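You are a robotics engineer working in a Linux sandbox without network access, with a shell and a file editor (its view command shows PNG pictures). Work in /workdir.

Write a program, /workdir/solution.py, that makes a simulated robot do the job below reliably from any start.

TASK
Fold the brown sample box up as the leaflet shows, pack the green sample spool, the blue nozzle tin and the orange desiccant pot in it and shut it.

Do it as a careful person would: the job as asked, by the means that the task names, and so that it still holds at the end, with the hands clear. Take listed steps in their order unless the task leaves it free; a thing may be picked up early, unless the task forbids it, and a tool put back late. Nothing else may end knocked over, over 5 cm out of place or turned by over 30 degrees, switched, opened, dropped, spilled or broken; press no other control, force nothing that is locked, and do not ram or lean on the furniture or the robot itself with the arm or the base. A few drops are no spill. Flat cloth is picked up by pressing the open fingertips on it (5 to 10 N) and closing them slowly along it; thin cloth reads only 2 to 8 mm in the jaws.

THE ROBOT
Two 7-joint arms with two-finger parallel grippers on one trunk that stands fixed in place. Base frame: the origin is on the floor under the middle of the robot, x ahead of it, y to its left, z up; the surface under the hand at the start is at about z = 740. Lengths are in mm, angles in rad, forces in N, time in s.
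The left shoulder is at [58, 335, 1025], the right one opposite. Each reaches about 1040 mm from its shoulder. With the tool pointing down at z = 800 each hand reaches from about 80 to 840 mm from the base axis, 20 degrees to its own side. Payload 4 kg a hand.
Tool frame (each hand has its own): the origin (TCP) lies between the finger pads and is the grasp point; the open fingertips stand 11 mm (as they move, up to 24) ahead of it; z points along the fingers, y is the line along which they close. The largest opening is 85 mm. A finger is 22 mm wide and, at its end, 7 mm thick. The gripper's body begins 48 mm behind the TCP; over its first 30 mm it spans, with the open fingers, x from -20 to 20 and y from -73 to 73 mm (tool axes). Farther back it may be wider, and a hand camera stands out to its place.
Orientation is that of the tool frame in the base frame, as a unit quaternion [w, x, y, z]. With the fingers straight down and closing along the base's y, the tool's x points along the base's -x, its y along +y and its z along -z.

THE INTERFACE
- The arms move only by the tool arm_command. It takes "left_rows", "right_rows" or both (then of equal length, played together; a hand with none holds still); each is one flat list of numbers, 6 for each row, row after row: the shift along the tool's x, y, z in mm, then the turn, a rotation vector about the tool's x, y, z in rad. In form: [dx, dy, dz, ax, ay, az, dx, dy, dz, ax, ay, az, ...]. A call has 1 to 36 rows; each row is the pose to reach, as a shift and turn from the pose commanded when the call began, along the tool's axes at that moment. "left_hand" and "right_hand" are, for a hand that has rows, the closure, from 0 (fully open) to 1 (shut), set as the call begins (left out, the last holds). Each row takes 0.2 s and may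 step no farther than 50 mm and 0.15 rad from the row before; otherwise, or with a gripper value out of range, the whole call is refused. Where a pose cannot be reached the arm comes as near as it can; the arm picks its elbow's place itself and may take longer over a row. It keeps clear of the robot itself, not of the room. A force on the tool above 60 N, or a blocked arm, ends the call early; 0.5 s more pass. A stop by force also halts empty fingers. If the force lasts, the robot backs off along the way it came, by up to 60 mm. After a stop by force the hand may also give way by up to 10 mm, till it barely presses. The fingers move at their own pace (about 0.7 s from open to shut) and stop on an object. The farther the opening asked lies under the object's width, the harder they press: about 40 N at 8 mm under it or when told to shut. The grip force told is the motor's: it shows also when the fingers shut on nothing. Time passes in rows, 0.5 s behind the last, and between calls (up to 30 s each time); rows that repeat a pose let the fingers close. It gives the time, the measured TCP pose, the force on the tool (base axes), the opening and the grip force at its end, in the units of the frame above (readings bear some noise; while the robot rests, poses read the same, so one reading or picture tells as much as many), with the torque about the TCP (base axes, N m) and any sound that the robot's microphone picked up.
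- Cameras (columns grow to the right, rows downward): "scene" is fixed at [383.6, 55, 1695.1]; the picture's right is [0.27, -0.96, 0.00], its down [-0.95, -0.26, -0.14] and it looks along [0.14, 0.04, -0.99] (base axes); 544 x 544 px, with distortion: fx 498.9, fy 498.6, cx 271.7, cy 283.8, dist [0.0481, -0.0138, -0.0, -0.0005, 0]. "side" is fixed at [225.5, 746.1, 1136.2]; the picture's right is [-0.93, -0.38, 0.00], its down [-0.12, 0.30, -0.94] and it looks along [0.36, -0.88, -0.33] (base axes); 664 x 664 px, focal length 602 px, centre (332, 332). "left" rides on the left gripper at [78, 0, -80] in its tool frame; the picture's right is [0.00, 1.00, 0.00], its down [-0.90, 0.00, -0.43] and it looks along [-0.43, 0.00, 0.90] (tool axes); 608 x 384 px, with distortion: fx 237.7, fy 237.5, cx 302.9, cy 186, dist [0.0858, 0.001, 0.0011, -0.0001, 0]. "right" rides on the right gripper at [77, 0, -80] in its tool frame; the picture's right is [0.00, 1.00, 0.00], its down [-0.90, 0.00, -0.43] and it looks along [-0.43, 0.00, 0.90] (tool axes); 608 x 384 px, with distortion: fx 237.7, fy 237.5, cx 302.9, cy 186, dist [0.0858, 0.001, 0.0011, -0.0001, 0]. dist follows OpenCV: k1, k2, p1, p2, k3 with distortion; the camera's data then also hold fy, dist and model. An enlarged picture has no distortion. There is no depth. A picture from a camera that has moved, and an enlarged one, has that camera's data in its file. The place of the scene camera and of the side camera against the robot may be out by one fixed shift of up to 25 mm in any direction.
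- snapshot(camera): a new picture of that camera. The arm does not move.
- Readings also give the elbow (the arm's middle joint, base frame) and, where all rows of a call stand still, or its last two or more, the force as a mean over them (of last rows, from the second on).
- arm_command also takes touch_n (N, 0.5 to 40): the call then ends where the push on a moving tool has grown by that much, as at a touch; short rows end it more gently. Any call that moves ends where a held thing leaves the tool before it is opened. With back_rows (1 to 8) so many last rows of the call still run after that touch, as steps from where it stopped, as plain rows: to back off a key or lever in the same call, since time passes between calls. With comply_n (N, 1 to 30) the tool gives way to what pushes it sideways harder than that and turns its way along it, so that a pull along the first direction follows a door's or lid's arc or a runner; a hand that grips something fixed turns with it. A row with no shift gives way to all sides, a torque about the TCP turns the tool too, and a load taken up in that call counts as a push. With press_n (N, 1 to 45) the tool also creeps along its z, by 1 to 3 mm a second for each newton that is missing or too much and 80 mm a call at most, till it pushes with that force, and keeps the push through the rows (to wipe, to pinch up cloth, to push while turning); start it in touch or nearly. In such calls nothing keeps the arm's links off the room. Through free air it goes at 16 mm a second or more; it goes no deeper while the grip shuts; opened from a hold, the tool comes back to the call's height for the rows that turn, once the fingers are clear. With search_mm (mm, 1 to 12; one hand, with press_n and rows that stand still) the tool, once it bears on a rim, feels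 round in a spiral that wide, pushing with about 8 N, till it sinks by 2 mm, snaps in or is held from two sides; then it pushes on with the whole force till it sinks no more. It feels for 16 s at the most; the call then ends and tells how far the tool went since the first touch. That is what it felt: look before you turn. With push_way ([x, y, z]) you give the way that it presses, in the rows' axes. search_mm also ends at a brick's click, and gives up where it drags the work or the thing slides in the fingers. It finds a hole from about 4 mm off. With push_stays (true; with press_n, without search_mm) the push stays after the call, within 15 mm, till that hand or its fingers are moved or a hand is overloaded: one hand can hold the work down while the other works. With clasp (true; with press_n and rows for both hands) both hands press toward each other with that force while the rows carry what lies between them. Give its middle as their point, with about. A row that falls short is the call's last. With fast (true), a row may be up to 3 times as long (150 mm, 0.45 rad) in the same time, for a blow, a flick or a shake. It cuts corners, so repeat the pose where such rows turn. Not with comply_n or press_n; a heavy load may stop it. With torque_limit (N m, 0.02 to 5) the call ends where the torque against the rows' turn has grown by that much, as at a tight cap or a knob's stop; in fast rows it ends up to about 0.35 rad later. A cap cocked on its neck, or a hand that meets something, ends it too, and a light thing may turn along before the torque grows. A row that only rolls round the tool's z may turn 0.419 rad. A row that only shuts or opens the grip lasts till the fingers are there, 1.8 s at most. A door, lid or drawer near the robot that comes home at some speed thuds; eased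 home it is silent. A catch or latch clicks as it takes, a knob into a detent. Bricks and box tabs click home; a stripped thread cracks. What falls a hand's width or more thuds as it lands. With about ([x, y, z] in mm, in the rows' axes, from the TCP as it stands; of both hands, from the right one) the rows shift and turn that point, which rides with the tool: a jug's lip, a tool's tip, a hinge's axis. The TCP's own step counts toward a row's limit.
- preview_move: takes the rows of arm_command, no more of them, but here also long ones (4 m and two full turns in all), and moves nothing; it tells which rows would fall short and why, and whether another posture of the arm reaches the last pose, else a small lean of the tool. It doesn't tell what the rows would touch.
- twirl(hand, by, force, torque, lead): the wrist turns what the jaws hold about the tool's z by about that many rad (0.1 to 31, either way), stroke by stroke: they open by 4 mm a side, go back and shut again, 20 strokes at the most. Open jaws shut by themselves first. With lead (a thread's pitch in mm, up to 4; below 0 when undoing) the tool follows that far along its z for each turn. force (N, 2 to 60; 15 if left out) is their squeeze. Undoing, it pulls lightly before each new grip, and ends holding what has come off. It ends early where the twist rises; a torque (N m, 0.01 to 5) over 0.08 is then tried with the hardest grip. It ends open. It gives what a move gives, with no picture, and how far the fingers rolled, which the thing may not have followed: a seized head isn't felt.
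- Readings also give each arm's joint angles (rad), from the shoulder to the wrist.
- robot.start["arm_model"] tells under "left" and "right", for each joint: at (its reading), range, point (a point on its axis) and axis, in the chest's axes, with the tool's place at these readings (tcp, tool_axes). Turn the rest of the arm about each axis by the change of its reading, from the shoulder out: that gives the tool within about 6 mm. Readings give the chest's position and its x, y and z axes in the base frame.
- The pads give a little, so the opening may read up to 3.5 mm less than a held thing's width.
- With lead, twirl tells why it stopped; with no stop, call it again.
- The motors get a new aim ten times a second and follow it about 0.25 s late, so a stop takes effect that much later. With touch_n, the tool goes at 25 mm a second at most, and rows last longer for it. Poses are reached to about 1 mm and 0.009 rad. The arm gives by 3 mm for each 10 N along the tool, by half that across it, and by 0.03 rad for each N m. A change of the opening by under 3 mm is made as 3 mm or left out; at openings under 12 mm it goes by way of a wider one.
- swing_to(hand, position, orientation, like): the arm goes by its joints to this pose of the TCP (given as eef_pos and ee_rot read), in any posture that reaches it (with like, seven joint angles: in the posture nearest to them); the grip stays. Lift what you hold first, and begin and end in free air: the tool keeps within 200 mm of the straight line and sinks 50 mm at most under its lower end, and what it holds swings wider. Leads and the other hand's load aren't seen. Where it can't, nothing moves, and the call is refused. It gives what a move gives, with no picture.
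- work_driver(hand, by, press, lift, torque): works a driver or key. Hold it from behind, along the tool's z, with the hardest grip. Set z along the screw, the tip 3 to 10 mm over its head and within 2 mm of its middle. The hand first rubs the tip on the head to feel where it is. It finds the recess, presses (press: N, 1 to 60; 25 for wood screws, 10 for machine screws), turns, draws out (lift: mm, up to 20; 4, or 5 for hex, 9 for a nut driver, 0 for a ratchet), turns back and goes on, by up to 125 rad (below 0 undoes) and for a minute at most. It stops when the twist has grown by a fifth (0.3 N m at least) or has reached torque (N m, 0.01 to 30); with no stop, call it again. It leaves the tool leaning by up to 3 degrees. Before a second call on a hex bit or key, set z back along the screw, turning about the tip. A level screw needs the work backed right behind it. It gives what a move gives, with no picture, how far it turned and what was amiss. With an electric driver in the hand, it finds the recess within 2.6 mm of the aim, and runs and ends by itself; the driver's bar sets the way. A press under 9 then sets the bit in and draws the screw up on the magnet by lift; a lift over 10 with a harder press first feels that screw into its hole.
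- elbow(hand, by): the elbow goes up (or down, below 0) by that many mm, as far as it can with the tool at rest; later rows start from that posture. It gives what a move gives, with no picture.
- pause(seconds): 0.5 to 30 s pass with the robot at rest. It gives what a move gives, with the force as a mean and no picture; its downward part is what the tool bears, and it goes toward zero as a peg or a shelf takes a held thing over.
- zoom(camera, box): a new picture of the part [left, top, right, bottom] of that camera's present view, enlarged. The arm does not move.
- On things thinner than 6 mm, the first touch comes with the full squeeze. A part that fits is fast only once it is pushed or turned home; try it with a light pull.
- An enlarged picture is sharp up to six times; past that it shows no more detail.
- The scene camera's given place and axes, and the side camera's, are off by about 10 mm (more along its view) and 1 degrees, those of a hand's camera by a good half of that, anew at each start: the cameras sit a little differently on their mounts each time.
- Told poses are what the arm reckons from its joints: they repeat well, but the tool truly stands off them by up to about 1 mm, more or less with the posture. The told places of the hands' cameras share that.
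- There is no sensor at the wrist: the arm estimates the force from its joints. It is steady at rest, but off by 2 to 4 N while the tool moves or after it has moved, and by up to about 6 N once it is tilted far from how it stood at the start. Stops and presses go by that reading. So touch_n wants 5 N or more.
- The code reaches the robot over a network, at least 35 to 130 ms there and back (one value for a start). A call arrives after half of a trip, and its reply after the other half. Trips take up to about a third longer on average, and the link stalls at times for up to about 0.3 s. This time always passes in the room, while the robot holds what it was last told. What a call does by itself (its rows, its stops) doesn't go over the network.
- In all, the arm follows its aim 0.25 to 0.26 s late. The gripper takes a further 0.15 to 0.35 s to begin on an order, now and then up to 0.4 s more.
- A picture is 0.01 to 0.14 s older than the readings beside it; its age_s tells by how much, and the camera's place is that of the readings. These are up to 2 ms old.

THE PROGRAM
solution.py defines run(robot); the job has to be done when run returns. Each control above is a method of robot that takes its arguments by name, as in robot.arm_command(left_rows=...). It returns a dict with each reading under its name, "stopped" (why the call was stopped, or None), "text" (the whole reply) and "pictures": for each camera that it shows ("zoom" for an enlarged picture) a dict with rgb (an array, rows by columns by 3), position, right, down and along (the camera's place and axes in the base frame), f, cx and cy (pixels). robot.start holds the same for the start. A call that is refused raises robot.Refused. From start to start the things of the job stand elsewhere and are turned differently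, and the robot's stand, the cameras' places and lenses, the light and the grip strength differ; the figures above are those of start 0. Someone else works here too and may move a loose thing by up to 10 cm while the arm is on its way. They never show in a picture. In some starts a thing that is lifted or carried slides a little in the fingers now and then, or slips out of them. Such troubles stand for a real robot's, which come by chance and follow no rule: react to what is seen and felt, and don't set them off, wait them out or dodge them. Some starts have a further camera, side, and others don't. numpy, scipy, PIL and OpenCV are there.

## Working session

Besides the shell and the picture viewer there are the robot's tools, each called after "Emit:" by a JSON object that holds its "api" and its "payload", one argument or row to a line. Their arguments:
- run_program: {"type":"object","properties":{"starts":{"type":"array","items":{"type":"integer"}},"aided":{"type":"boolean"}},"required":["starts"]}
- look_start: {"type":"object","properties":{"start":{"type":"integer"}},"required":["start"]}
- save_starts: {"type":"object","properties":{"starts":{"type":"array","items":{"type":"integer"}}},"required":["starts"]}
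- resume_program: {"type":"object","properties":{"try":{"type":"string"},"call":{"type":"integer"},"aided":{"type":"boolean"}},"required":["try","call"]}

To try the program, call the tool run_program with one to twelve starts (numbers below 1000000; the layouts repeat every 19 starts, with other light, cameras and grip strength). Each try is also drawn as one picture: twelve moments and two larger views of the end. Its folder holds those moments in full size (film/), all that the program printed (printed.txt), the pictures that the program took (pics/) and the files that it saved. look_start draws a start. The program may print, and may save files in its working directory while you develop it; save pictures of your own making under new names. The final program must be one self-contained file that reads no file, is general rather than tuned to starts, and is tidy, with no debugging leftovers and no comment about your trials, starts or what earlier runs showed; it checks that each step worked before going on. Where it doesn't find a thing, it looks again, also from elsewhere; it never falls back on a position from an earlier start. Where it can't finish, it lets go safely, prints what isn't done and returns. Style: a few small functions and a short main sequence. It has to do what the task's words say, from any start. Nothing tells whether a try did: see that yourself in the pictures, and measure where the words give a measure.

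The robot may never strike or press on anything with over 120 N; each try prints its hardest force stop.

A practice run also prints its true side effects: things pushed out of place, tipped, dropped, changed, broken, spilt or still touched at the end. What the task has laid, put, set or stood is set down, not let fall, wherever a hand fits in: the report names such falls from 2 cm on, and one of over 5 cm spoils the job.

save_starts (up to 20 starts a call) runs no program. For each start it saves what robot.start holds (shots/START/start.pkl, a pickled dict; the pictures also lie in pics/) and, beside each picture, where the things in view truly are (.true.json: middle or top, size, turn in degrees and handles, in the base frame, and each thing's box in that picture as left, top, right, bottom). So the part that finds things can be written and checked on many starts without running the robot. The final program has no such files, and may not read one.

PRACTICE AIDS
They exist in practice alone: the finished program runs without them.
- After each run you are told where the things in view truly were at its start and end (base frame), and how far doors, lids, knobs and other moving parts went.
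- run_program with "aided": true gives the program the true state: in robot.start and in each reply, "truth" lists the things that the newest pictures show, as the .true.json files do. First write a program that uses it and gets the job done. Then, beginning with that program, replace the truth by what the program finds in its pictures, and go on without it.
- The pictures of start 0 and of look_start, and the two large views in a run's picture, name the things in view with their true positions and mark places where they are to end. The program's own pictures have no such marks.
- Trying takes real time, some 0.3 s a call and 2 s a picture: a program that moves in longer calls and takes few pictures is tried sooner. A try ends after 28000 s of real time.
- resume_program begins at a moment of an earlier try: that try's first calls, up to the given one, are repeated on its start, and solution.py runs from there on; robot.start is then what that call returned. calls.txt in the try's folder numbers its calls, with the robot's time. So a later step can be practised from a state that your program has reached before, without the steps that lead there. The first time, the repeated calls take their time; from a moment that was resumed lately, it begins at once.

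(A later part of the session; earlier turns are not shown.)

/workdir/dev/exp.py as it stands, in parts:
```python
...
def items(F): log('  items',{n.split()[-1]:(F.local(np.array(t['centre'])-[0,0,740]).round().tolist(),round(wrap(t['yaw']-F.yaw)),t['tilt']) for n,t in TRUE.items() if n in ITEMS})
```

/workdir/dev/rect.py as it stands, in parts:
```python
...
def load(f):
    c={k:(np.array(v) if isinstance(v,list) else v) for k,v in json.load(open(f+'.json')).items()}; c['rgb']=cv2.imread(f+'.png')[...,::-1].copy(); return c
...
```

```bash
cd /workdir && cat parts/c_sight.py parts/d_steps.py
```

```text
# ---------------------------------------------------------------- the shapes

# Each panel's parent, the way it points from its crease, and its outline, flat, from that crease on.
# The middle panels are given by their right half, the paired ones by the right one.
MIDDLE = {'floor': (None, 90, [(91.5, -69), (91.5, 69)]),
          'front wall': ('floor', -90, [(92.5, -69), (92.5, -110.1)]),
          'wall top': ('front wall', -90, [(88.3, -110.1), (88, -116.9)]),
          'inner wall': ('wall top', -90, [(88, -116.9), (85.5, -155)]),
          'back wall': ('floor', 90, [(91.3, 69), (91.3, 110.2)]),
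          'lid': ('back wall', 90, [(87, 110.2), (87, 238)]),
          'flap': ('lid', 90, [(81.5, 238), (70.5, 270.3)])}
PAIRED = {'side': ('floor', 0, [(91.5, -65.7), (132.3, -65.7), (132.3, 65.7), (91.5, 65.7)]),
          'front ear': ('side', -90, [(94.4, -65.7), (94.4, -117.5), (120, -117.5), (130.3, -97.5), (130.3, -65.7)]),
          'back ear': ('side', 90, [(94.4, 65.7), (94.4, 113.5), (121, 113.5), (130.3, 94), (130.3, 65.7)]),
          'wing': ('lid', 0, [(87, 116.2), (93, 117.5), (100, 123), (113, 141), (119, 153), (119, 219), (87, 231)]),
          'tab': ('inner wall', -90, [(33, -155), (35, -157.6), (65, -157.6), (67, -155)])}
SIDES = {'left': -1, 'right': 1}
PANELS = {name: (parent, way, np.vstack([half, np.flipud(half) * [-1, 1]])) for name, (parent, way, half) in MIDDLE.items()}
PANELS.update({f'{hand} {name}': (parent if parent in MIDDLE else f'{hand} {parent}', 90 + side * (way - 90),
                                  np.multiply(outline, [side, 1]))
               for name, (parent, way, outline) in PAIRED.items() for hand, side in SIDES.items()})


def prism(outline, low, high):
    return np.array([np.c_[outline, np.full(len(outline), z)] for z in (low, high)])


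def folded(bends):
    """The corners of each panel's two faces in the box frame, when the creases are bent by these angles."""
    panels = {}
    for name, (_, _, outline) in PANELS.items():
        corners, link = prism(outline, 0, 3), name
        while link:
            parent, way, (root, *_) = PANELS[link]
            turn = Rotation.from_rotvec(np.r_[unit(way - 90), 0] * bends.get(link, 0), degrees=True).as_matrix()
            corners, link = (corners - [*root, 1.5]) @ turn.T + [*root, 1.5], parent
        panels[name] = corners
    return panels


def disc(radius):
    return radius * unit(np.arange(0, 360, 15)).T


def oblong(length, width):
    return np.array([(1, 1), (-1, 1), (-1, -1), (1, -1)]) * [length / 2, width / 2]


# ---------------------------------------------------------------- pictures

class View:
    """A picture, with its colours taken against the table's.  Error is how far its camera is off, turn and shift."""

    def __init__(self, picture, error):
        self.picture, self.error = picture, error
        red, green, blue = np.log(cv2.GaussianBlur(picture['rgb'].astype(np.float32), (0, 0), 0.7) + 6).transpose(2, 0, 1)
        tones = np.array([red - blue, green - (red + blue) / 2, green])
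        bright = tones[2] > np.percentile(tones[2], 55)
        plain = bright & (tones[0] < np.percentile(tones[0][bright], 60))
        self.warm, self.green, self.light = tones - np.median(tones[:, plain], axis=1)[:, None, None]

    def camera(self):
        axes = np.array([self.picture[k] for k in ('right', 'down', 'along')])
        return (self.picture['position'] - [0, 0, TABLE] + self.error[3:] @ axes,
                Rotation.from_rotvec(self.error[:3], degrees=True).as_matrix() @ axes)

    def pixels(self, points):
        position, axes = self.camera()
        x, y, depth = np.moveaxis((points - position) @ axes.T, -1, 0)
        x, y = x / np.maximum(depth, 1), y / np.maximum(depth, 1)
        k1, k2, p1, p2, k3 = self.picture.get('dist', [0] * 5)
        r = np.minimum(x * x + y * y, 3)
        gain = 1 + r * (k1 + r * (k2 + r * k3))
        x, y = x * gain + 2 * p1 * x * y + p2 * (r + 2 * x * x), y * gain + 2 * p2 * x * y + p1 * (r + 2 * y * y)
        return np.stack([self.picture['cx'] + self.picture['f'] * x,
                         self.picture['cy'] + self.picture.get('fy', self.picture['f']) * y], -1)

    def shadow(self, points):
        """The places on the table that these points hide."""
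        position = self.camera()[0]
        return (position + (points - position) * position[2] / (position[2] - points[..., 2:]))[..., :2]

    def plan(self, image, middle, reach, grain):
        """The image laid flat on the table round middle, x along its rows; NaN where it ends."""
        steps = grain * np.arange(-(reach // grain), reach // grain + 1)
        x, y = np.meshgrid(middle[0] + steps, middle[1] + steps)
        return sample(image, self.pixels(np.stack([x, y, 0 * x], -1)))

    def card(self):
        return ramp(self.warm, 0.14, 0.32) * ramp(self.warm, 1.15, 0.95) * ramp(self.light, -1.9, -1.5)


def ramp(values, none, full):
    return np.clip((values - none) / (full - none), 0, 1)


def sample(image, pixels):
    return cv2.remap(image, pixels.astype(np.float32), None, cv2.INTER_LINEAR, borderValue=np.nan)


def paint(canvas, corners, value):
    hull = cv2.convexHull(np.int32(np.round(corners.reshape(-1, 2) * 16)))
    cv2.fillConvexPoly(canvas, hull, value, shift=4)


def stencil(view, frame, solids, reach, grain):
    """How (corners, weight) solids look on the table, drawn one over the other, with a rim that weighs -1."""
    half = int(reach // grain)
    weights, cover = np.zeros((2, 2 * half + 1, 2 * half + 1), np.float32)
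    for corners, weight in solids:
        outline = (view.shadow(frame.world(corners)) - frame.origin[:2]) / grain + half
        paint(weights, outline, weight)
        paint(cover, outline, 1)
    return weights + cover - cv2.dilate(cover, np.ones((3, 3)), iterations=int(reach / 16 // grain) + 2)


def match(view, likeness, solids, middle, stray, yaws, grain):
    """The frame within stray of middle in which the solids best cover the likeness, and how well, up to 1."""
    reach = max(np.linalg.norm(corners, axis=-1).max() for corners, _ in solids) * 1.15 + 10
    plan = np.nan_to_num(2 * view.plan(likeness, middle, reach + stray, grain) - 1)
    found = []
    for yaw in yaws:
        weights = stencil(view, Frame(*middle[:2], yaw), solids, reach, grain)
        scores = cv2.matchTemplate(plan, weights, cv2.TM_CCORR) / (abs(weights).sum() + 1)
        _, score, _, place = cv2.minMaxLoc(scores)
        found.append((score, Frame(*middle[:2] + grain * np.subtract(place, len(scores) // 2), yaw)))
    return max(found, key=lambda entry: entry[0])[::-1]


def outline_hits(view, frame, panels, reach):
    """Points on the box's outline, the outward normal at each in the picture, and where along it the card ends."""
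    cover = np.zeros(view.warm.shape, np.float32)
    points, aheads = [], []
    for corners in panels.values():
        paint(cover, view.pixels(frame.world(corners)), 1)
        for a, b in zip(corners.swapaxes(0, 1), np.roll(corners, -1, 1).swapaxes(0, 1)):
            length = np.linalg.norm(b[0] - a[0])
            for t in np.arange(3, length - 2, 5):
                points.append(a + (b - a) * t / length)
                aheads.append(points[-1][0] + (b - a)[0] / length)
    points = np.array(points)
    faces = view.pixels(frame.world(points))
    normals = unit(bearing(view.pixels(frame.world(aheads)) - faces[:, 0]) + 90).T
    across = lambda image, middles, steps: sample(image, middles[:, None] + normals[:, None] * steps[:, None])
    beside = across(cover, faces.mean(1), np.array([-5, -3, 3, 5])) @ [0.5, 0.5, -0.5, -0.5]
    normals *= np.sign(beside)[:, None]
    outer = np.arange(len(points)), np.einsum('nfk,nk->nf', faces, normals).argmax(1)
    steps = np.arange(-reach - 1, reach + 1.1, 0.25)
    warm = across(np.clip(view.warm, -0.1, 0.7), faces[outer], steps)
    drop = np.nan_to_num(warm[:, :-8] - warm[:, 8:])
    peak = np.maximum(drop - 0.7 * drop.max(1, keepdims=True), 0)
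    ends = peak @ steps[4:-4] / (peak.sum(1) + 1e-9)
    good = (abs(beside) > 0.9) & (drop.max(1) > 0.12) & (across(view.card(), faces[outer] + normals * ends[:, None], np.array([-3]))[:, 0] > 0.5)
    return points[outer][good], normals[good], (np.sum(faces[outer] * normals, 1) + ends)[good]


CAMERA_ERROR = np.array([1, 1, 1, 12, 12, 12])


def fit_box(views, frame, bends, errors=()):
    """The frame that lays the box's outline on the views, and how many points agree; errors are fitted with it."""
    panels = folded(bends)

    def misses(guess):
        for error, values in zip(errors, guess[3:].reshape(-1, 6)):
            error[:] = values
        return np.concatenate([np.sum(view.pixels(Frame(*guess[:3]).world(points)) * normals, 1) - ends
                               for view, (points, normals, ends) in zip(views, hits)]
                              + [(guess[3:].reshape(-1, 6) / CAMERA_ERROR).ravel(), (guess[:3] - start) / 50])

    start = np.r_[frame.origin[:2], frame.yaw]
    guess = np.concatenate([start, *errors])
    for reach in (12, 8, 5, 3, 2) if errors else (5, 3, 2):
        hits = [outline_hits(view, Frame(*guess[:3]), panels, reach) for view in views]
        guess = least_squares(misses, guess, loss='soft_l1', f_scale=reach / 5).x
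    return Frame(*guess[:3]), np.sum(abs(misses(guess)) < 1)
# ---------------------------------------------------------------- folding

FLOOR = 2.5         # the height at which fingertips bear on flat card
HOLD = 32.          # N with which one hand holds the card down
BEAR = 15.          # N with which the other bears on an edge, so that friction lifts it
SET = 5.            # s for which a crease is held overbent, so that it stays


def chain_end(lengths, bends, short=0.):
    """Where the outer face of a chain of bent panels ends, less short: (out from the crease, up)."""
    slopes = np.cumsum(bends)
    lengths = np.r_[lengths[:-1], lengths[-1] - short]
    return np.array([lengths @ cos(slopes) + 1.5 * sin(slopes[-1]),
                     lengths @ sin(slopes) + 1.5 - 1.5 * cos(slopes[-1])])


def push(slope, along, across):
    """A force toward the crease along a panel at this slope, and across it the way it folds."""
    return across * unit(slope + 90) - along * unit(slope)


def holder_options(box, spots, leans=(0, -10, 10, -20, 20)):
    """Ways to press on the card, at one or more points each; the hand leans only along its narrow side."""
    for spot, heading, lean in itertools.product(spots, range(0, 360, 45), leans):
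        points = np.atleast_2d(spot) + [0, 0, FINGER * abs(sin(lean))]
        yield 0., None, [box.pose(point, heading, lean * unit(heading)) for point in points]


class Team:
    """One hand holds the card down, and answers each push, while the other works on it."""

    def __init__(self, arms, scene, options, holds, mismatch=lambda work, hold: 0., height=TRAVEL, weight=HOLD):
        obstacles = scene.obstacles()
        pair = best_pair(ranked(options, obstacles, height=height), ranked(holds, obstacles, height=height), mismatch)
        if pair is None:
            raise Trouble('no room for both hands')
        (_, self.hand, self.choice, self.path, _), (_, self.holder, _, (self.spot, *self.later), _) = pair
        self.arms, self.height, self.weight = arms, height, weight

    def holding(self, force=(0, 0, 0)):
        return pressing(self.holder, self.spot, [-force[0], -force[1], -self.weight])

    def begin(self, opening=0., holder_opening=0.):
        self.arms.enter(self.holder, self.spot, holder_opening, self.height)
        self.arms.move({self.holder: [raised(self.spot, 12), self.spot, self.holding()]})
        self.arms.enter(self.hand, self.path[0], opening, self.height)

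    def stroke(self, steps, opening=None):
        """Runs the working hand through (pose, force)."""
        turns = lambda pose: 360 * np.round((self.path[0][3] - pose[3]) / 360)
        work = [pressing(self.hand, pose + [0, 0, 0, turns(pose), 0, 0], force) for pose, force in steps]
        self.arms.move({self.hand: work, self.holder: [self.holding(force) for _, force in steps]},
                       None if opening is None else {self.hand: opening})

    def glide(self, poses, opening=None):
        self.stroke([(pose, np.zeros(3)) for pose in poses], opening)

    def shift(self, spot, height):
        """Lets the holding hand press elsewhere."""
        way = [self.spot, raised(self.spot, height), raised(spot, height), spot]
        self.spot = spot
        self.arms.move({self.holder: way + [self.holding()]})

    def end(self):
        self.arms.park(self.hand, height=self.height)
        self.arms.move({self.holder: [self.spot]})
        self.arms.park(self.holder, height=self.height)


def at_crease(crease, choice, place, force=(0, 0), tilt=0.):
    """The pose and force for shut fingers whose inner lower edge is at place, (out, up) from the crease."""
    spot, heading, lean = choice[0], choice[1], np.add(choice[2], [tilt, 0])
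    axes = tool_axes([0, 0, 0, heading, *lean])
    tip = [place[0], spot, place[1] + 7 * abs(axes[2, 1])] + FINGER * axes[:, 0] * np.sign(axes[0, 0])
    return crease.pose(tip, heading, lean), spin([force[0], 0, force[1]], crease.yaw)


class Fold(Team):
    """Folds a chain of panels about a crease whose frame has x pointing out along the flat card."""

    def __init__(self, arms, scene, crease, lengths, spots, holds, end):
        self.crease, self.lengths, self.length = crease, lengths, sum(lengths)
        reach = [(self.length + 7, 0), (self.length / 2, self.length / 2), chain_end(lengths, end, 8)]
        choices = itertools.product(spots, (0, 180), itertools.product((0, -8), (0, -12, 12, -22, 22)))
        options = [(abs(choice[0] - spots[0]) / 25 - choice[2][0] / 2, choice,
                    [at_crease(crease, choice, place)[0] for place in reach]) for choice in choices]
        super().__init__(arms, scene, options, holder_options(scene.box, holds), lambda work, hold: abs(crease.local(hold[:3])[1] - work[0]) / 12)

    def trace(self, points):
        self.stroke([at_crease(self.crease, self.choice, *point) for point in points])

    def miss(self, place):
        """How far the fingers are measured to stand off this place, out and up."""
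        wanted = at_crease(self.crease, self.choice, place)[0]
        return spin((self.arms.pose(self.hand) - wanted)[:3], -self.crease.yaw)[[0, 2]]

    def feel_edge(self, force):
        """Bears on the flat panel's edge and sets the crease by where that is."""
        start = self.length + 7
        self.trace([((start, 10),), ((start, 0), (0, -5))])
        for _ in range(3):
            self.trace([((self.length, 0), (-force, -5))] * 2)
            miss = self.miss((self.length, 0))[0]
            self.crease = self.crease.part(miss, 0, 0)
            if abs(miss) < 2:
                return
        raise Trouble('no edge where the panel should end')

    def lift(self, shares, slope):
        """Lifts the edge by friction up to this slope, which leaves it standing off the table."""
        for force in (BEAR, BEAR + 3, BEAR + 6):
            self.feel_edge(force)
            points = [(chain_end(self.lengths, np.multiply(shares, s)), push(s, force, min(s / 6 - 2, 3)))
                      for s in np.arange(0, slope + 1, 5)]
            self.trace(points[:7])
            held = np.linalg.norm(self.arms.give(self.hand)) > 4
            if held:
                self.trace(points[7:])
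                self.arms.wait(2)
            (out, up), far = points[-1 if held else 6][0], self.length + 7
            self.trace([((out + 10, up + 2),), ((far, up * 0.7),), ((far, 1),)])
            if held:
                return
        raise Trouble('the edge slips off the fingers')

    def bend(self, shapes, grip, force=4.):
        """Pushes the panels through these shapes, reaching grip past the edge, and holds the last."""
        points = []
        for bends in shapes:
            slope = sum(bends)
            place = chain_end(self.lengths, bends, grip * (slope >= 90)) - [0, grip * (slope < 90)]
            points.append((np.maximum(place, [-np.inf, 1]), push(slope, 4 * max(0, cos(slope)), 4)))
        self.trace(points + [(points[-1][0], push(slope, 0, force))])
        self.arms.wait(SET)
        self.trace([(place,) for place, _ in points[:len(points) // 4:-1]])


def fold_side(arms, scene, side):
    crease = scene.box.part(91.5 * side, 0, 90 - 90 * side)
    fold = Fold(arms, scene, crease, [41.3], (0, -30, 30), [(-55 * side, y, FLOOR) for y in (-30, 0, 30)], [149])
    fold.begin()
    fold.lift([1], 60)
    fold.bend(np.linspace(20, 149, 12)[:, None], 8, 8)
    fold.end()


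def ear_sweep(box, side, end, choice):
    """Poses that swing an ear round; the fingers roll toward its root, so as not to drag the side in."""
    heading, lean = choice
    axes = tool_axes([0, 0, 0, heading, *lean])
    for angle in np.linspace(-35, 140, 15):
        along, out = np.array([[-side * sin(angle), end * cos(angle), 0], [side * cos(angle), end * sin(angle), 0]])
        thick = 1.5 + FINGER * abs(out @ axes[:, :2]).sum() + 25 * max(0, out @ axes[:, 2])
        radius = np.interp(angle, [10, 90, 140], [43, 28, 28])
        yield box.pose([92.5 * side, 65.7 * end, 12] + radius * along + thick * out, heading, lean)


def fold_ears(arms, scene, side, ends=(-1, 1)):
    leans = [(0, 0)] + [lean * unit(way) for lean in (10, 20) for way in range(0, 360, 45)]
    options = [(0., choice, [pose for end in ends for pose in list(ear_sweep(scene.box, side, end, choice))[::2]])
               for choice in itertools.product(range(0, 360, 45), leans)]
    team = Team(arms, scene, options, holder_options(scene.box, [(-50 * side, y, FLOOR) for y in (-25, 0, 25)]))
    team.begin()
    for end in ends:
        poses = list(ear_sweep(scene.box, side, end, team.choice))
        team.glide([raised(poses[0], 62)] + poses)
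        arms.wait(SET)
        team.glide(poses[:6:-1] + [raised(poses[7], 62)])
    team.end()


FRONT = [41.1, 6.8, 38.1]       # the front wall, its top and the inner wall


def raise_front(arms, scene):
    shapes = [(0, 15, 3), (0, 24, 6), (8, 32, 10), (20, 38, 13), (35, 40, 13), (50, 40, 13), (70, 36, 12), (92, 32, 8)]
    fold = Fold(arms, scene, scene.box.part(0, -69, -90), FRONT, (0, -20, 20), [(x, 45, FLOOR) for x in (-30, 0, 30)], shapes[-1])
    fold.begin()
    fold.lift((0, 0.7, 0.3), 65)
    fold.bend(shapes, 16)
    fold.trace([((60, 50),)])
    fold.end()


def drawback(opening):
    """How far the open fingertips stand behind the shut ones."""
    return 57 * (cos(5.9) - np.sqrt(1 - (opening / 114 - sin(5.9)) ** 2))


def straddling(crease, choice, place, opening, lean):
    """The pose of open jaws, leaning outward, whose inner pad ends at place, (out, up) from the crease."""
    spot, heading, aside = choice
    out, up = place + opening / 2 * unit(-lean) - drawback(opening) * unit(90 - lean)
    return crease.pose([out, spot, up], heading, (lean, aside))


# Bends of the front's three creases, the hand's lean and its downward push, as the inner wall is rolled in.
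ROLL = [[((30, 24, 7), 25, 0), ((49, 24, 7), 25, 0), ((70, 34, 11), 25, 1), ((86, 35, 10), 25, 3),
         ((86, 42, 24), 25, 5), ((87, 48, 42), 25, 7)],
        [((90, 48, 60), 25, 8)], [((90, 48, 80), 25, 8)], [((90, 50, 92), 22, 8)], [((90, 52, 103), 15, 7)],
        [((90, 56, 112), 7, 5)]]


def rolling(crease, choice, bends, lean, force):
    """The pose, force and opening that hold the front's panels in this shape."""
    place = chain_end(FRONT, bends, 9) + 7 * np.clip((180 - lean - sum(bends)) / 15, 0, 1) * unit(-lean)
    opening = 44 if sum(bends) < 180 else (1.5 - place[0]) / cos(lean)
    return straddling(crease, choice, place, opening, lean), [0, 0, -force], opening


def lock_front(arms, scene):
    """One hand rolls the inner wall over the ears and pinches it; the other then presses its tabs home."""
    crease = scene.box.part(0, -69, -90)
    options = [(0., choice, [rolling(crease, choice, *ROLL[i][0])[0] for i in (0, 1, -1)])
               for choice in itertools.product((-35, 35), (-90, 90), (0, -10, 10))]
    holds = [[(x / 2, 45, FLOOR), (x, -64, 44)] for x in (-72, 72)]
    team = Team(arms, scene, options, holder_options(scene.box, holds), height=110)
    team.begin(44)
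    for stage in ROLL:
        steps = [rolling(crease, team.choice, *shape) for shape in stage]
        team.stroke([step[:2] for step in steps + steps[-1:] * 2], steps[-1][2])
    pinch = straddling(crease, team.choice, np.array([-8.5, 12]), 10, 0)
    team.glide([pinch] * 3, 10)
    clicks = arms.clicks
    team.shift(team.later[0], 62)
    for _ in range(4):
        team.glide([pinch] * 4, 0)
        team.glide([pinch] * 4, 15)
        if arms.clicks >= clicks + 2:
            break
    team.glide([pinch] * 3, 26)
    team.end()
    if arms.clicks < clicks + 2:
        raise Trouble('the tabs do not click')


# ---------------------------------------------------------------- packing

# Length, width and height, and the place in the box.
ITEMS = {'blue nozzle tin': ((59, 39, 20), (10, 10)),
         'green sample spool': ((56, 56, 24), (-45, 10)),
         'orange desiccant pot': ((35, 35, 28), (54, 10))}


def grasp(frame, size, heading, lean, height=0.):
    """The pose and opening of jaws that hold an item standing in this frame, at this height."""
    width = size[heading % 180 == 0]
    up = 5 + FINGER * abs(sin(lean)) - drawback(width)
    aside = (up - size[2] / 2) * np.tan(np.radians(lean))
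    return frame.pose([*aside * unit(heading), up + height], heading, lean * unit(heading)), width


def walls(box):
    """Small balls that cover the tray's walls."""
    corners = [(44, 69), (91.5, 66), (91.5, -66), (-91.5, -66), (-91.5, 66), (-44, 69)]
    rim = refine(np.pad(corners, [(0, 0), (0, 4)]), 8)[:, :3]
    return np.array([[*box.world(point + [0, 0, z]), 3] for point in rim for z in (10, 25, 40)])


def carry(arms, scene, name):
    """Picks an item up and sets it down at its place in the tray."""
    size, place = ITEMS[name]
    item, obstacles = scene.item(name), np.vstack([scene.obstacles(name), walls(scene.box)])
    options = []
    for heading, lean, turn in itertools.product(range(0, 360, 15), (0, -12, 12, -24, 24), (0, 180)):
        if size[0] == size[1] or heading % 90 == 0:
            goal = scene.box.part(*place, turn + (90 if size[0] != size[1] else -heading))
            (pick, width), (put, _) = grasp(item, size, heading, lean), grasp(goal, size, heading, lean, 3)
            put[3] = pick[3] + wrap(put[3] - pick[3])
            room = min(gap(arm_balls('left', np.array([pick, raised(pick, 30)]), width + slack), obstacles[:, :3], obstacles[:, 3])
                       for slack in (0, 22))
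            path = [pick, pick + [0, 0, 52, 0, 0, 0], put + [0, 0, 49, 0, 0, 0], put]
            options.append((abs(put[3] - pick[3]) / 90 + max(0, 8 - room) * 2, width, path))
    _, hand, width, path, _ = ranked(options, scene.obstacles(name))[0]
    arms.enter(hand, path[0], width + 22)
    arms.move({hand: path[:1]})
    arms.grip(hand, width - 6)
    try:
        arms.move({hand: [*path[1:3], path[3] + [0, 0, 8, 0, 0, 0], path[3]]}, step=30, carrying=True)
    except Trouble:
        pass
    arms.grip(hand, width + 12)
    arms.park(hand)


def slide(arms, scene, frames):
    """Takes the tray by its front wall and slides it through these frames."""
    options = [(0., None, refine(np.array([frame.pose([0, -65.6, 15], heading) for frame in [scene.box] * 2 + frames])))
               for heading in (0, 180)]
    _, hand, _, path, _ = ranked(options, scene.obstacles())[0]
    arms.enter(hand, path[0], 30)
    arms.move({hand: path[:1]})
    arms.grip(hand, 0)
    arms.move({hand: path}, step=20, carrying=True)
    arms.grip(hand, 30)
    arms.park(hand)


# ---------------------------------------------------------------- the lid

def fold_rim(arms, scene, crease, length, spots, holds, end=168):
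    fold = Fold(arms, scene, crease, [length], spots, holds, [end])
    fold.begin()
    fold.lift([1], 60)
    fold.bend(np.linspace(20, end, 13)[:, None], 7, 8)
    fold.end()


def fold_wing(arms, scene, side):
    crease = scene.box.part(86.8 * side, 187, 90 - 90 * side)
    fold_rim(arms, scene, crease, 31, (0, -12, 12), [(-48 * side, y, FLOOR) for y in (160, 187, 210)])


def fold_flap(arms, scene):
    fold_rim(arms, scene, scene.box.part(0, 238, 90), 32.4, (0, -40, 40), [(x, 135, FLOOR) for x in (-50, 0, 50)], 95)


BACK = 41.2         # the back wall's height
OVER_LID = 185.     # the fingertips cross the raised lid at this height


def on_wing(crease, choice, bend, off=0.):
    """The pose of jaws on a wing when the back wall stands at this angle, or drawn off it."""
    spot, heading = choice
    lean = 42 - 0.8 * bend
    out, up = chain_end([BACK + 62], [bend]) + 18 * unit(bend + 90) + off * unit(90 - lean)
    return crease.pose([out, spot, up], heading, (lean, 0))


def raise_back(arms, scene):
    """One hand holds a side wall; the other swings the back wall up by a wing, which keeps the lid straight."""
    crease = scene.box.part(0, 69, 90)
    options = [(0., choice, [on_wing(crease, choice, bend) for bend in (0, 45, 90)])
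               for choice in itertools.product((-85.5, 85.5), (0, 180))]
    holds = [(0., None, [scene.box.pose([x, -28, 24], heading, (0, -lean))])
             for x, heading, lean in itertools.product((-91.5, 91.5), (-90, 90), (20, 35))]
    team = Team(arms, scene, options, holds, height=OVER_LID, weight=0)
    team.begin(30, 24)
    arms.grip(team.holder, 0)
    team.glide([team.path[0]])
    team.glide([team.path[0]] * 4, 0)
    team.glide([on_wing(crease, team.choice, bend) for bend in range(0, 91, 6)])
    arms.wait(SET)
    team.glide([on_wing(crease, team.choice, bend) for bend in range(90, 50, -6)])
    team.glide([on_wing(crease, team.choice, 54)] * 4, 30)
    team.glide([on_wing(crease, team.choice, 54, 40)])
    arms.grip(team.holder, 24)
    team.end()


# Bends of the back wall and the lid, how far from its crease the lid is pushed, the hand's lean and its push.
CLOSE = [(16, 0, 145, 45, 0), (20, 0, 104, 45, 0), (40, 0, 104, 45, 0), (55, 4, 100, 45, 0), (70, 8, 100, 40, 0),
         (72, 8, 36, 35, 0), (80, 9, 36, 28, 1), (90, 12, 36, 20, 2), (90, 25, 36, 15, 4), (90, 40, 36, 10, 4),
         (90, 52, 36, 8, 4), (89, 66, 36, 8, 4)]
# The way of the finger that tucks the flap in, (out, up) from the front wall's foot, and its push.
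TUCK = [((16, 36), 0), ((16, 74), 0), ((7, 74), 0), ((1, 60), 2), ((-5, 50), 4), ((-10, 46), 5)]


def closing(crease, choice, wall, lid, reach, tilt, force):
    return at_crease(crease, choice, chain_end([BACK, reach], [wall, lid]), push(wall + lid, 0, force), tilt)


def shut_lid(arms, scene):
    """One hand rolls the lid over; the other backs the front wall, then tucks the flap in, which holds the lid."""
    crease, front = scene.box.part(0, 69, 90), scene.box.part(0, -69, -90)
    options = [(0., choice, [closing(crease, choice, *CLOSE[i])[0] for i in (0, 3, 5, 7, -1)])
               for choice in itertools.product([0], [0], [(0, 0), (0, -10), (0, 10)])]
    tuck = [at_crease(front, (0, 0, (0, 0)), place)[0] for place, _ in TUCK]
    stop = at_crease(front, (0, 0, (20, 0)), (3, 28))[0]
    team = Team(arms, scene, options, [(0., None, [stop] + tuck)], height=OVER_LID, weight=0)
    shapes = lambda *shapes: team.stroke([closing(crease, team.choice, *shape) for shape in shapes])
    team.begin()
    shapes(*CLOSE)
    way = [pressing(team.holder, pose, spin([-force, 0, 0], front.yaw)) for pose, (_, force) in zip(team.later, TUCK)]
    arms.move({team.holder: way})
    stop, team.spot = team.spot, way[-1]
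    shapes((88, 78, 36, 0, 9), (88, 86, 36, 0, 12), (88, 86, 36, 0, 12))
    arms.move({team.holder: [team.later[3], team.later[0], stop]})
    team.spot, team.height = stop, TRAVEL
    shapes((90, 60, 40, 8, 0), (90, 78, 100, 8, 0), (90, 88, 100, 8, 3), *[(90, 91, 102, 8, 5)] * 3)
    team.end()
```

```bash
cd /workdir && cat dev/load.py dev/exp.py dev/off.py dev/show.py dev/rect.py solution.py /tmp/t.py
```

```text
import glob
for _f in sorted(glob.glob('/workdir/parts/*.py')): exec(compile(open(_f).read(),_f,'exec'))
np.set_printoptions(precision=1,suppress=True,linewidth=200)
from load import *
import pickle
_log=None
def log(*a):
    global _log
    if _log is None: _log=open('log.txt','a')
    print(*a,file=_log,flush=True)
def short(n): return {'lid':'lid','lid flap':'flap','front wall':'fw','wall top':'top','inner wall':'iw','back wall':'bw'}.get(n,''.join(w[0] for w in n.split()).upper())
TRUE={}
def take(rep):
    new={t['name'].replace('brown sample box ',''):t for t in rep.get('truth',[]) or []}
    TRUE.update(new); return new
def truth(robot,tag='',cam='scene'):
    new=take(robot.snapshot(camera=cam)); b=TRUE['brown sample box']
    log(tag,'BOX',b['centre'],b['yaw'],b['tilt'],' '.join(f"{short(n)}={t['now']:.0f}" for n,t in sorted(new.items()) if abs(t.get('now',0))>0.5))
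    return Frame(b['centre'][0],b['centre'][1],b['yaw'])
def resume(robot):
    robot.start=dict(robot.pause(seconds=0.5)); return Arms(robot)
def say(A,F,*hs,tag=''):
    for h in hs: log(f"  {tag} t{A.reading['clock']:.0f} {h[0]} tip",F.local(A.pose(h)[:3]),'give',spin(A.give(h),-F.yaw),'F',spin(A.reading[h+'_contact_force'],-F.yaw),'w',A.opening(h))
_cams={}
def view(robot,p,size=130,cam='side'):
    if cam not in _cams or cam in HANDS: _cams[cam]=robot.snapshot(camera=cam)['pictures'][cam]
    c=_cams[cam]; H,W=c['rgb'].shape[:2]
    d=p+[0,0,740]-c['position']; z=d@c['along']; u=c['cx']+c['f']*(d@c['right'])/z; v=c['cy']+c['f']*(d@c['down'])/z; r=size*c['f']/z
    return take(robot.zoom(camera=cam,box=[int(max(0,u-r)),int(max(0,v-r)),int(min(W,u+r)),int(min(H,v+r))]))
class Aided:
    """Stands in for the vision."""
    def __init__(s,robot): s.robot=robot; take(robot.start); s.look()
    def look(s,tag=''):
        s.box=truth(s.robot,tag); return s.box
    def item(s,name):
        t=TRUE[name]; return Frame(*t['centre'][:2],t['yaw'])
    def obstacles(s,but=None):
        return np.array([[*t['centre'][:2],t['centre'][2]-740,np.hypot(*t['size'][:2])/2*(0.75 if 'tin' not in n else 1)] for n,t in TRUE.items() if n in ITEMS and n!=but]+[[0,0,-999,1]])

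def spy(A):
    """Logs stops and sounds."""
    call=A.call
    def c(control,**k):
        r=call(control,**k)
        h=re.findall('heard:.*',r['text'])
        if r['stopped'] or h or 'short by' in r['text']: log(f"  t{r['clock']:.0f}",(r['stopped'] or '')[:70],h,re.findall('.*short by.*',r['text']))
        return r
    A.call=c; return A
def items(F): log('  items',{n.split()[-1]:(F.local(np.array(t['centre'])-[0,0,740]).round().tolist(),round(wrap(t['yaw']-F.yaw)),t['tilt']) for n,t in TRUE.items() if n in ITEMS})
from exp import *
class FakeArms:
    def __getattr__(s,n): raise SystemError
class FS:
    def __init__(s,box,obs=()): s.box=box; s.obs=np.array(list(obs)+[[0,0,-999,1]],float)
    def obstacles(s): return s.obs
import sys,glob,cv2,numpy as np,os
d=sorted(glob.glob('/workdir/runs/*'),key=os.path.getmtime)[-1] if len(sys.argv)<2 or sys.argv[1]=='-' else glob.glob('/workdir/runs/'+sys.argv[1]+'*')[0]
pat=sys.argv[2] if len(sys.argv)>2 else 'zoom'
W=int(sys.argv[3]) if len(sys.argv)>3 else 400
print(d)
if os.path.exists(d+'/log.txt') and len(sys.argv)<5: print(open(d+'/log.txt').read())
fs=[f for f in sorted(glob.glob(d+'/pics/*.png')) if any(p in os.path.basename(f) for p in pat.split(',')) and not os.path.basename(f).startswith('000')]
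if fs:
    ims=[]
    for f in fs:
        im=cv2.imread(f); im=cv2.resize(im,(W,int(W*im.shape[0]/im.shape[1])),interpolation=cv2.INTER_AREA)
        cv2.putText(im,os.path.basename(f)[:-4],(3,14),0,.5,(0,255,255),1); ims.append(im)
    H=max(i.shape[0] for i in ims); ims=[cv2.copyMakeBorder(i,0,H-i.shape[0],0,0,0) for i in ims]
    c=min(len(ims),max(1,1600//W)); ims+=[np.zeros_like(ims[0])]*(-len(ims)%c)
    cv2.imwrite('/tmp/a.png',np.vstack([np.hstack(ims[i:i+c]) for i in range(0,len(ims),c)]))
import cv2, numpy as np, json
def load(f):
    c={k:(np.array(v) if isinstance(v,list) else v) for k,v in json.load(open(f+'.json')).items()}; c['rgb']=cv2.imread(f+'.png')[...,::-1].copy(); return c
def project(c,P):
    d=np.asarray(P,float)-c['position']; z=d@c['along']; x=d@c['right']/z; y=d@c['down']/z
    if 'dist' in c:
        k1,k2,p1,p2,k3=c['dist']; r2=x*x+y*y; g=1+r2*(k1+r2*(k2+r2*k3))
        x,y=x*g+2*p1*x*y+p2*(r2+2*x*x), y*g+p1*(r2+2*y*y)+2*p2*x*y
    return np.stack([c['cx']+c['f']*x,c['cy']+c.get('fy',c['f'])*y],-1)
def rectify(c,x0,y0,yaw,xr,yr,s,z=743):
    X,Y=np.meshgrid(np.arange(xr[0],xr[1],1/s),np.arange(yr[1],yr[0],-1/s)); a=np.radians(yaw)
    P=np.stack([x0+X*np.cos(a)-Y*np.sin(a),y0+X*np.sin(a)+Y*np.cos(a),np.full_like(X,z)],-1)
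    uv=project(c,P).astype(np.float32); return cv2.remap(c['rgb'],uv[...,0],uv[...,1],cv2.INTER_CUBIC)
import sys; sys.path.insert(0,'/workdir/dev')
from exp import *
def run(robot):
    A=spy(resume(robot)); S=Aided(robot)
    for side in (-1,1): fold_wing(A,S,side); S.look()
    fold_flap(A,S); S.look()
    raise_back(A,S); F=S.look()
    def lk(t):
        say(A,F,*HANDS,tag=t); new=view(robot,F.world([0,-20,50]),130); b=TRUE['brown sample box']
        log('    ',b['centre'],b['yaw'],b['tilt'],{short(n):new[n]['now'] for n in ('back wall','lid','lid flap','left lid wing','right lid wing','left back ear','right back ear','wall top','inner wall') if n in new})
    T,crease,front=shut_lid(A,S)
    try:
      for i,j in ((0,6),(6,8),(8,12)):
        T.stroke([closing(crease,T.choice,*c) for c in CLOSE[i:j]]); lk(str(CLOSE[j-1]))
      way=[pressing(T.holder,p,spin([-f,0,0],front.yaw)) for p,(_,f) in zip(T.later,TUCK)]
      for i,j in ((0,3),(3,4),(4,5),(5,6)):
        A.move({T.holder:way[i:j]}); lk(f'tuck{j}')
      T.spot=way[-1]
      for a,f in ((78,9),(86,12)):
        T.stroke([closing(crease,T.choice,88,a,36,0,f)]*2); lk(f'press {a}')
      A.move({T.holder:[T.later[3]]}); T.spot=T.later[3]; lk('out')
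      A.move({T.hand:[pressing(T.hand,raised(A.aim[T.hand],70),[0,0,0])]}); lk('up')
    except Trouble as e: log(e)
    T.height=95; T.end(); lk('off'); A.wait(20); lk('later')
import sys; sys.path.insert(0,'/workdir/dev')
from exp import *
import json,os,time
def T(j): return {t['name']:t for c in ('scene','left','right','side') for t in (json.load(open(f'/workdir/shots/{j}/pics/000_{c}.true.json'))['things'] if os.path.exists(f'/workdir/shots/{j}/pics/000_{c}.true.json') else [])}
for j in range(38):
    s=pickle.load(open(f'/workdir/shots/{j}/start.pkl','rb')); b=T(j)['brown sample box']; t=time.time()
    v=View(s['pictures']['scene'],np.zeros(6)); sol=[(c,1) for c in folded({}).values()]
    F,sc=match(v,v.card(),sol,np.array([520,0.]),300,range(-180,180,4),6); t1=time.time()
    G,n=fit_box([v],F,{})
    m=v.plan(v.warm,b['centre'],40,4)
    print(j,f'{sc:.2f}',np.r_[F.origin[:2]-b['centre'][:2],wrap(F.yaw-b['yaw'])],np.r_[G.origin[:2]-b['centre'][:2],wrap(G.yaw-b['yaw'])],n,f'warm {np.nanmedian(m):.2f} t {t1-t:.1f} {time.time()-t1:.1f}')
```

```bash
cd /workdir && python -c "
import cv2,numpy as np
ims=[cv2.imread(f'shots/{j}/pics/000_scene.png') for j in range(19)]
for j,i in enumerate(ims): cv2.putText(i,str(j),(5,25),0,.9,(0,255,255),2)
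ims.append(ims[0]*0)
cv2.imwrite('/tmp/a.png',np.vstack([np.hstack(ims[k:k+3]) for k in (0,3,6)]))
cv2.imwrite('/tmp/b.png',np.vstack([np.hstack(ims[k:k+3]) for k in (9,12,15)]))
"; python -c "
import json
for t in json.load(open('/workdir/shots/0/pics/000_scene.true.json'))['things']: print({k:v for k,v in t.items() if k in ('name','centre','size','yaw')})
" | grep -v 'box '
```

```text
{'name': 'brown sample box', 'centre': [439.0, 18.0, 741.0], 'size': [183.0, 138.0, 3.0], 'yaw': -63.0}
{'name': 'green sample spool', 'centre': [587.0, 281.0, 752.0], 'size': [56.0, 55.0, 24.0], 'yaw': -4.0}
{'name': 'blue nozzle tin', 'centre': [418.0, -199.0, 750.0], 'size': [59.0, 39.0, 20.0], 'yaw': 10.0}
{'name': 'orange desiccant pot', 'centre': [666.0, -98.0, 754.0], 'size': [35.0, 35.0, 28.0], 'yaw': 102.0}
{'name': 'yellow cloth', 'centre': [562.0, 529.0, 758.0]}
```

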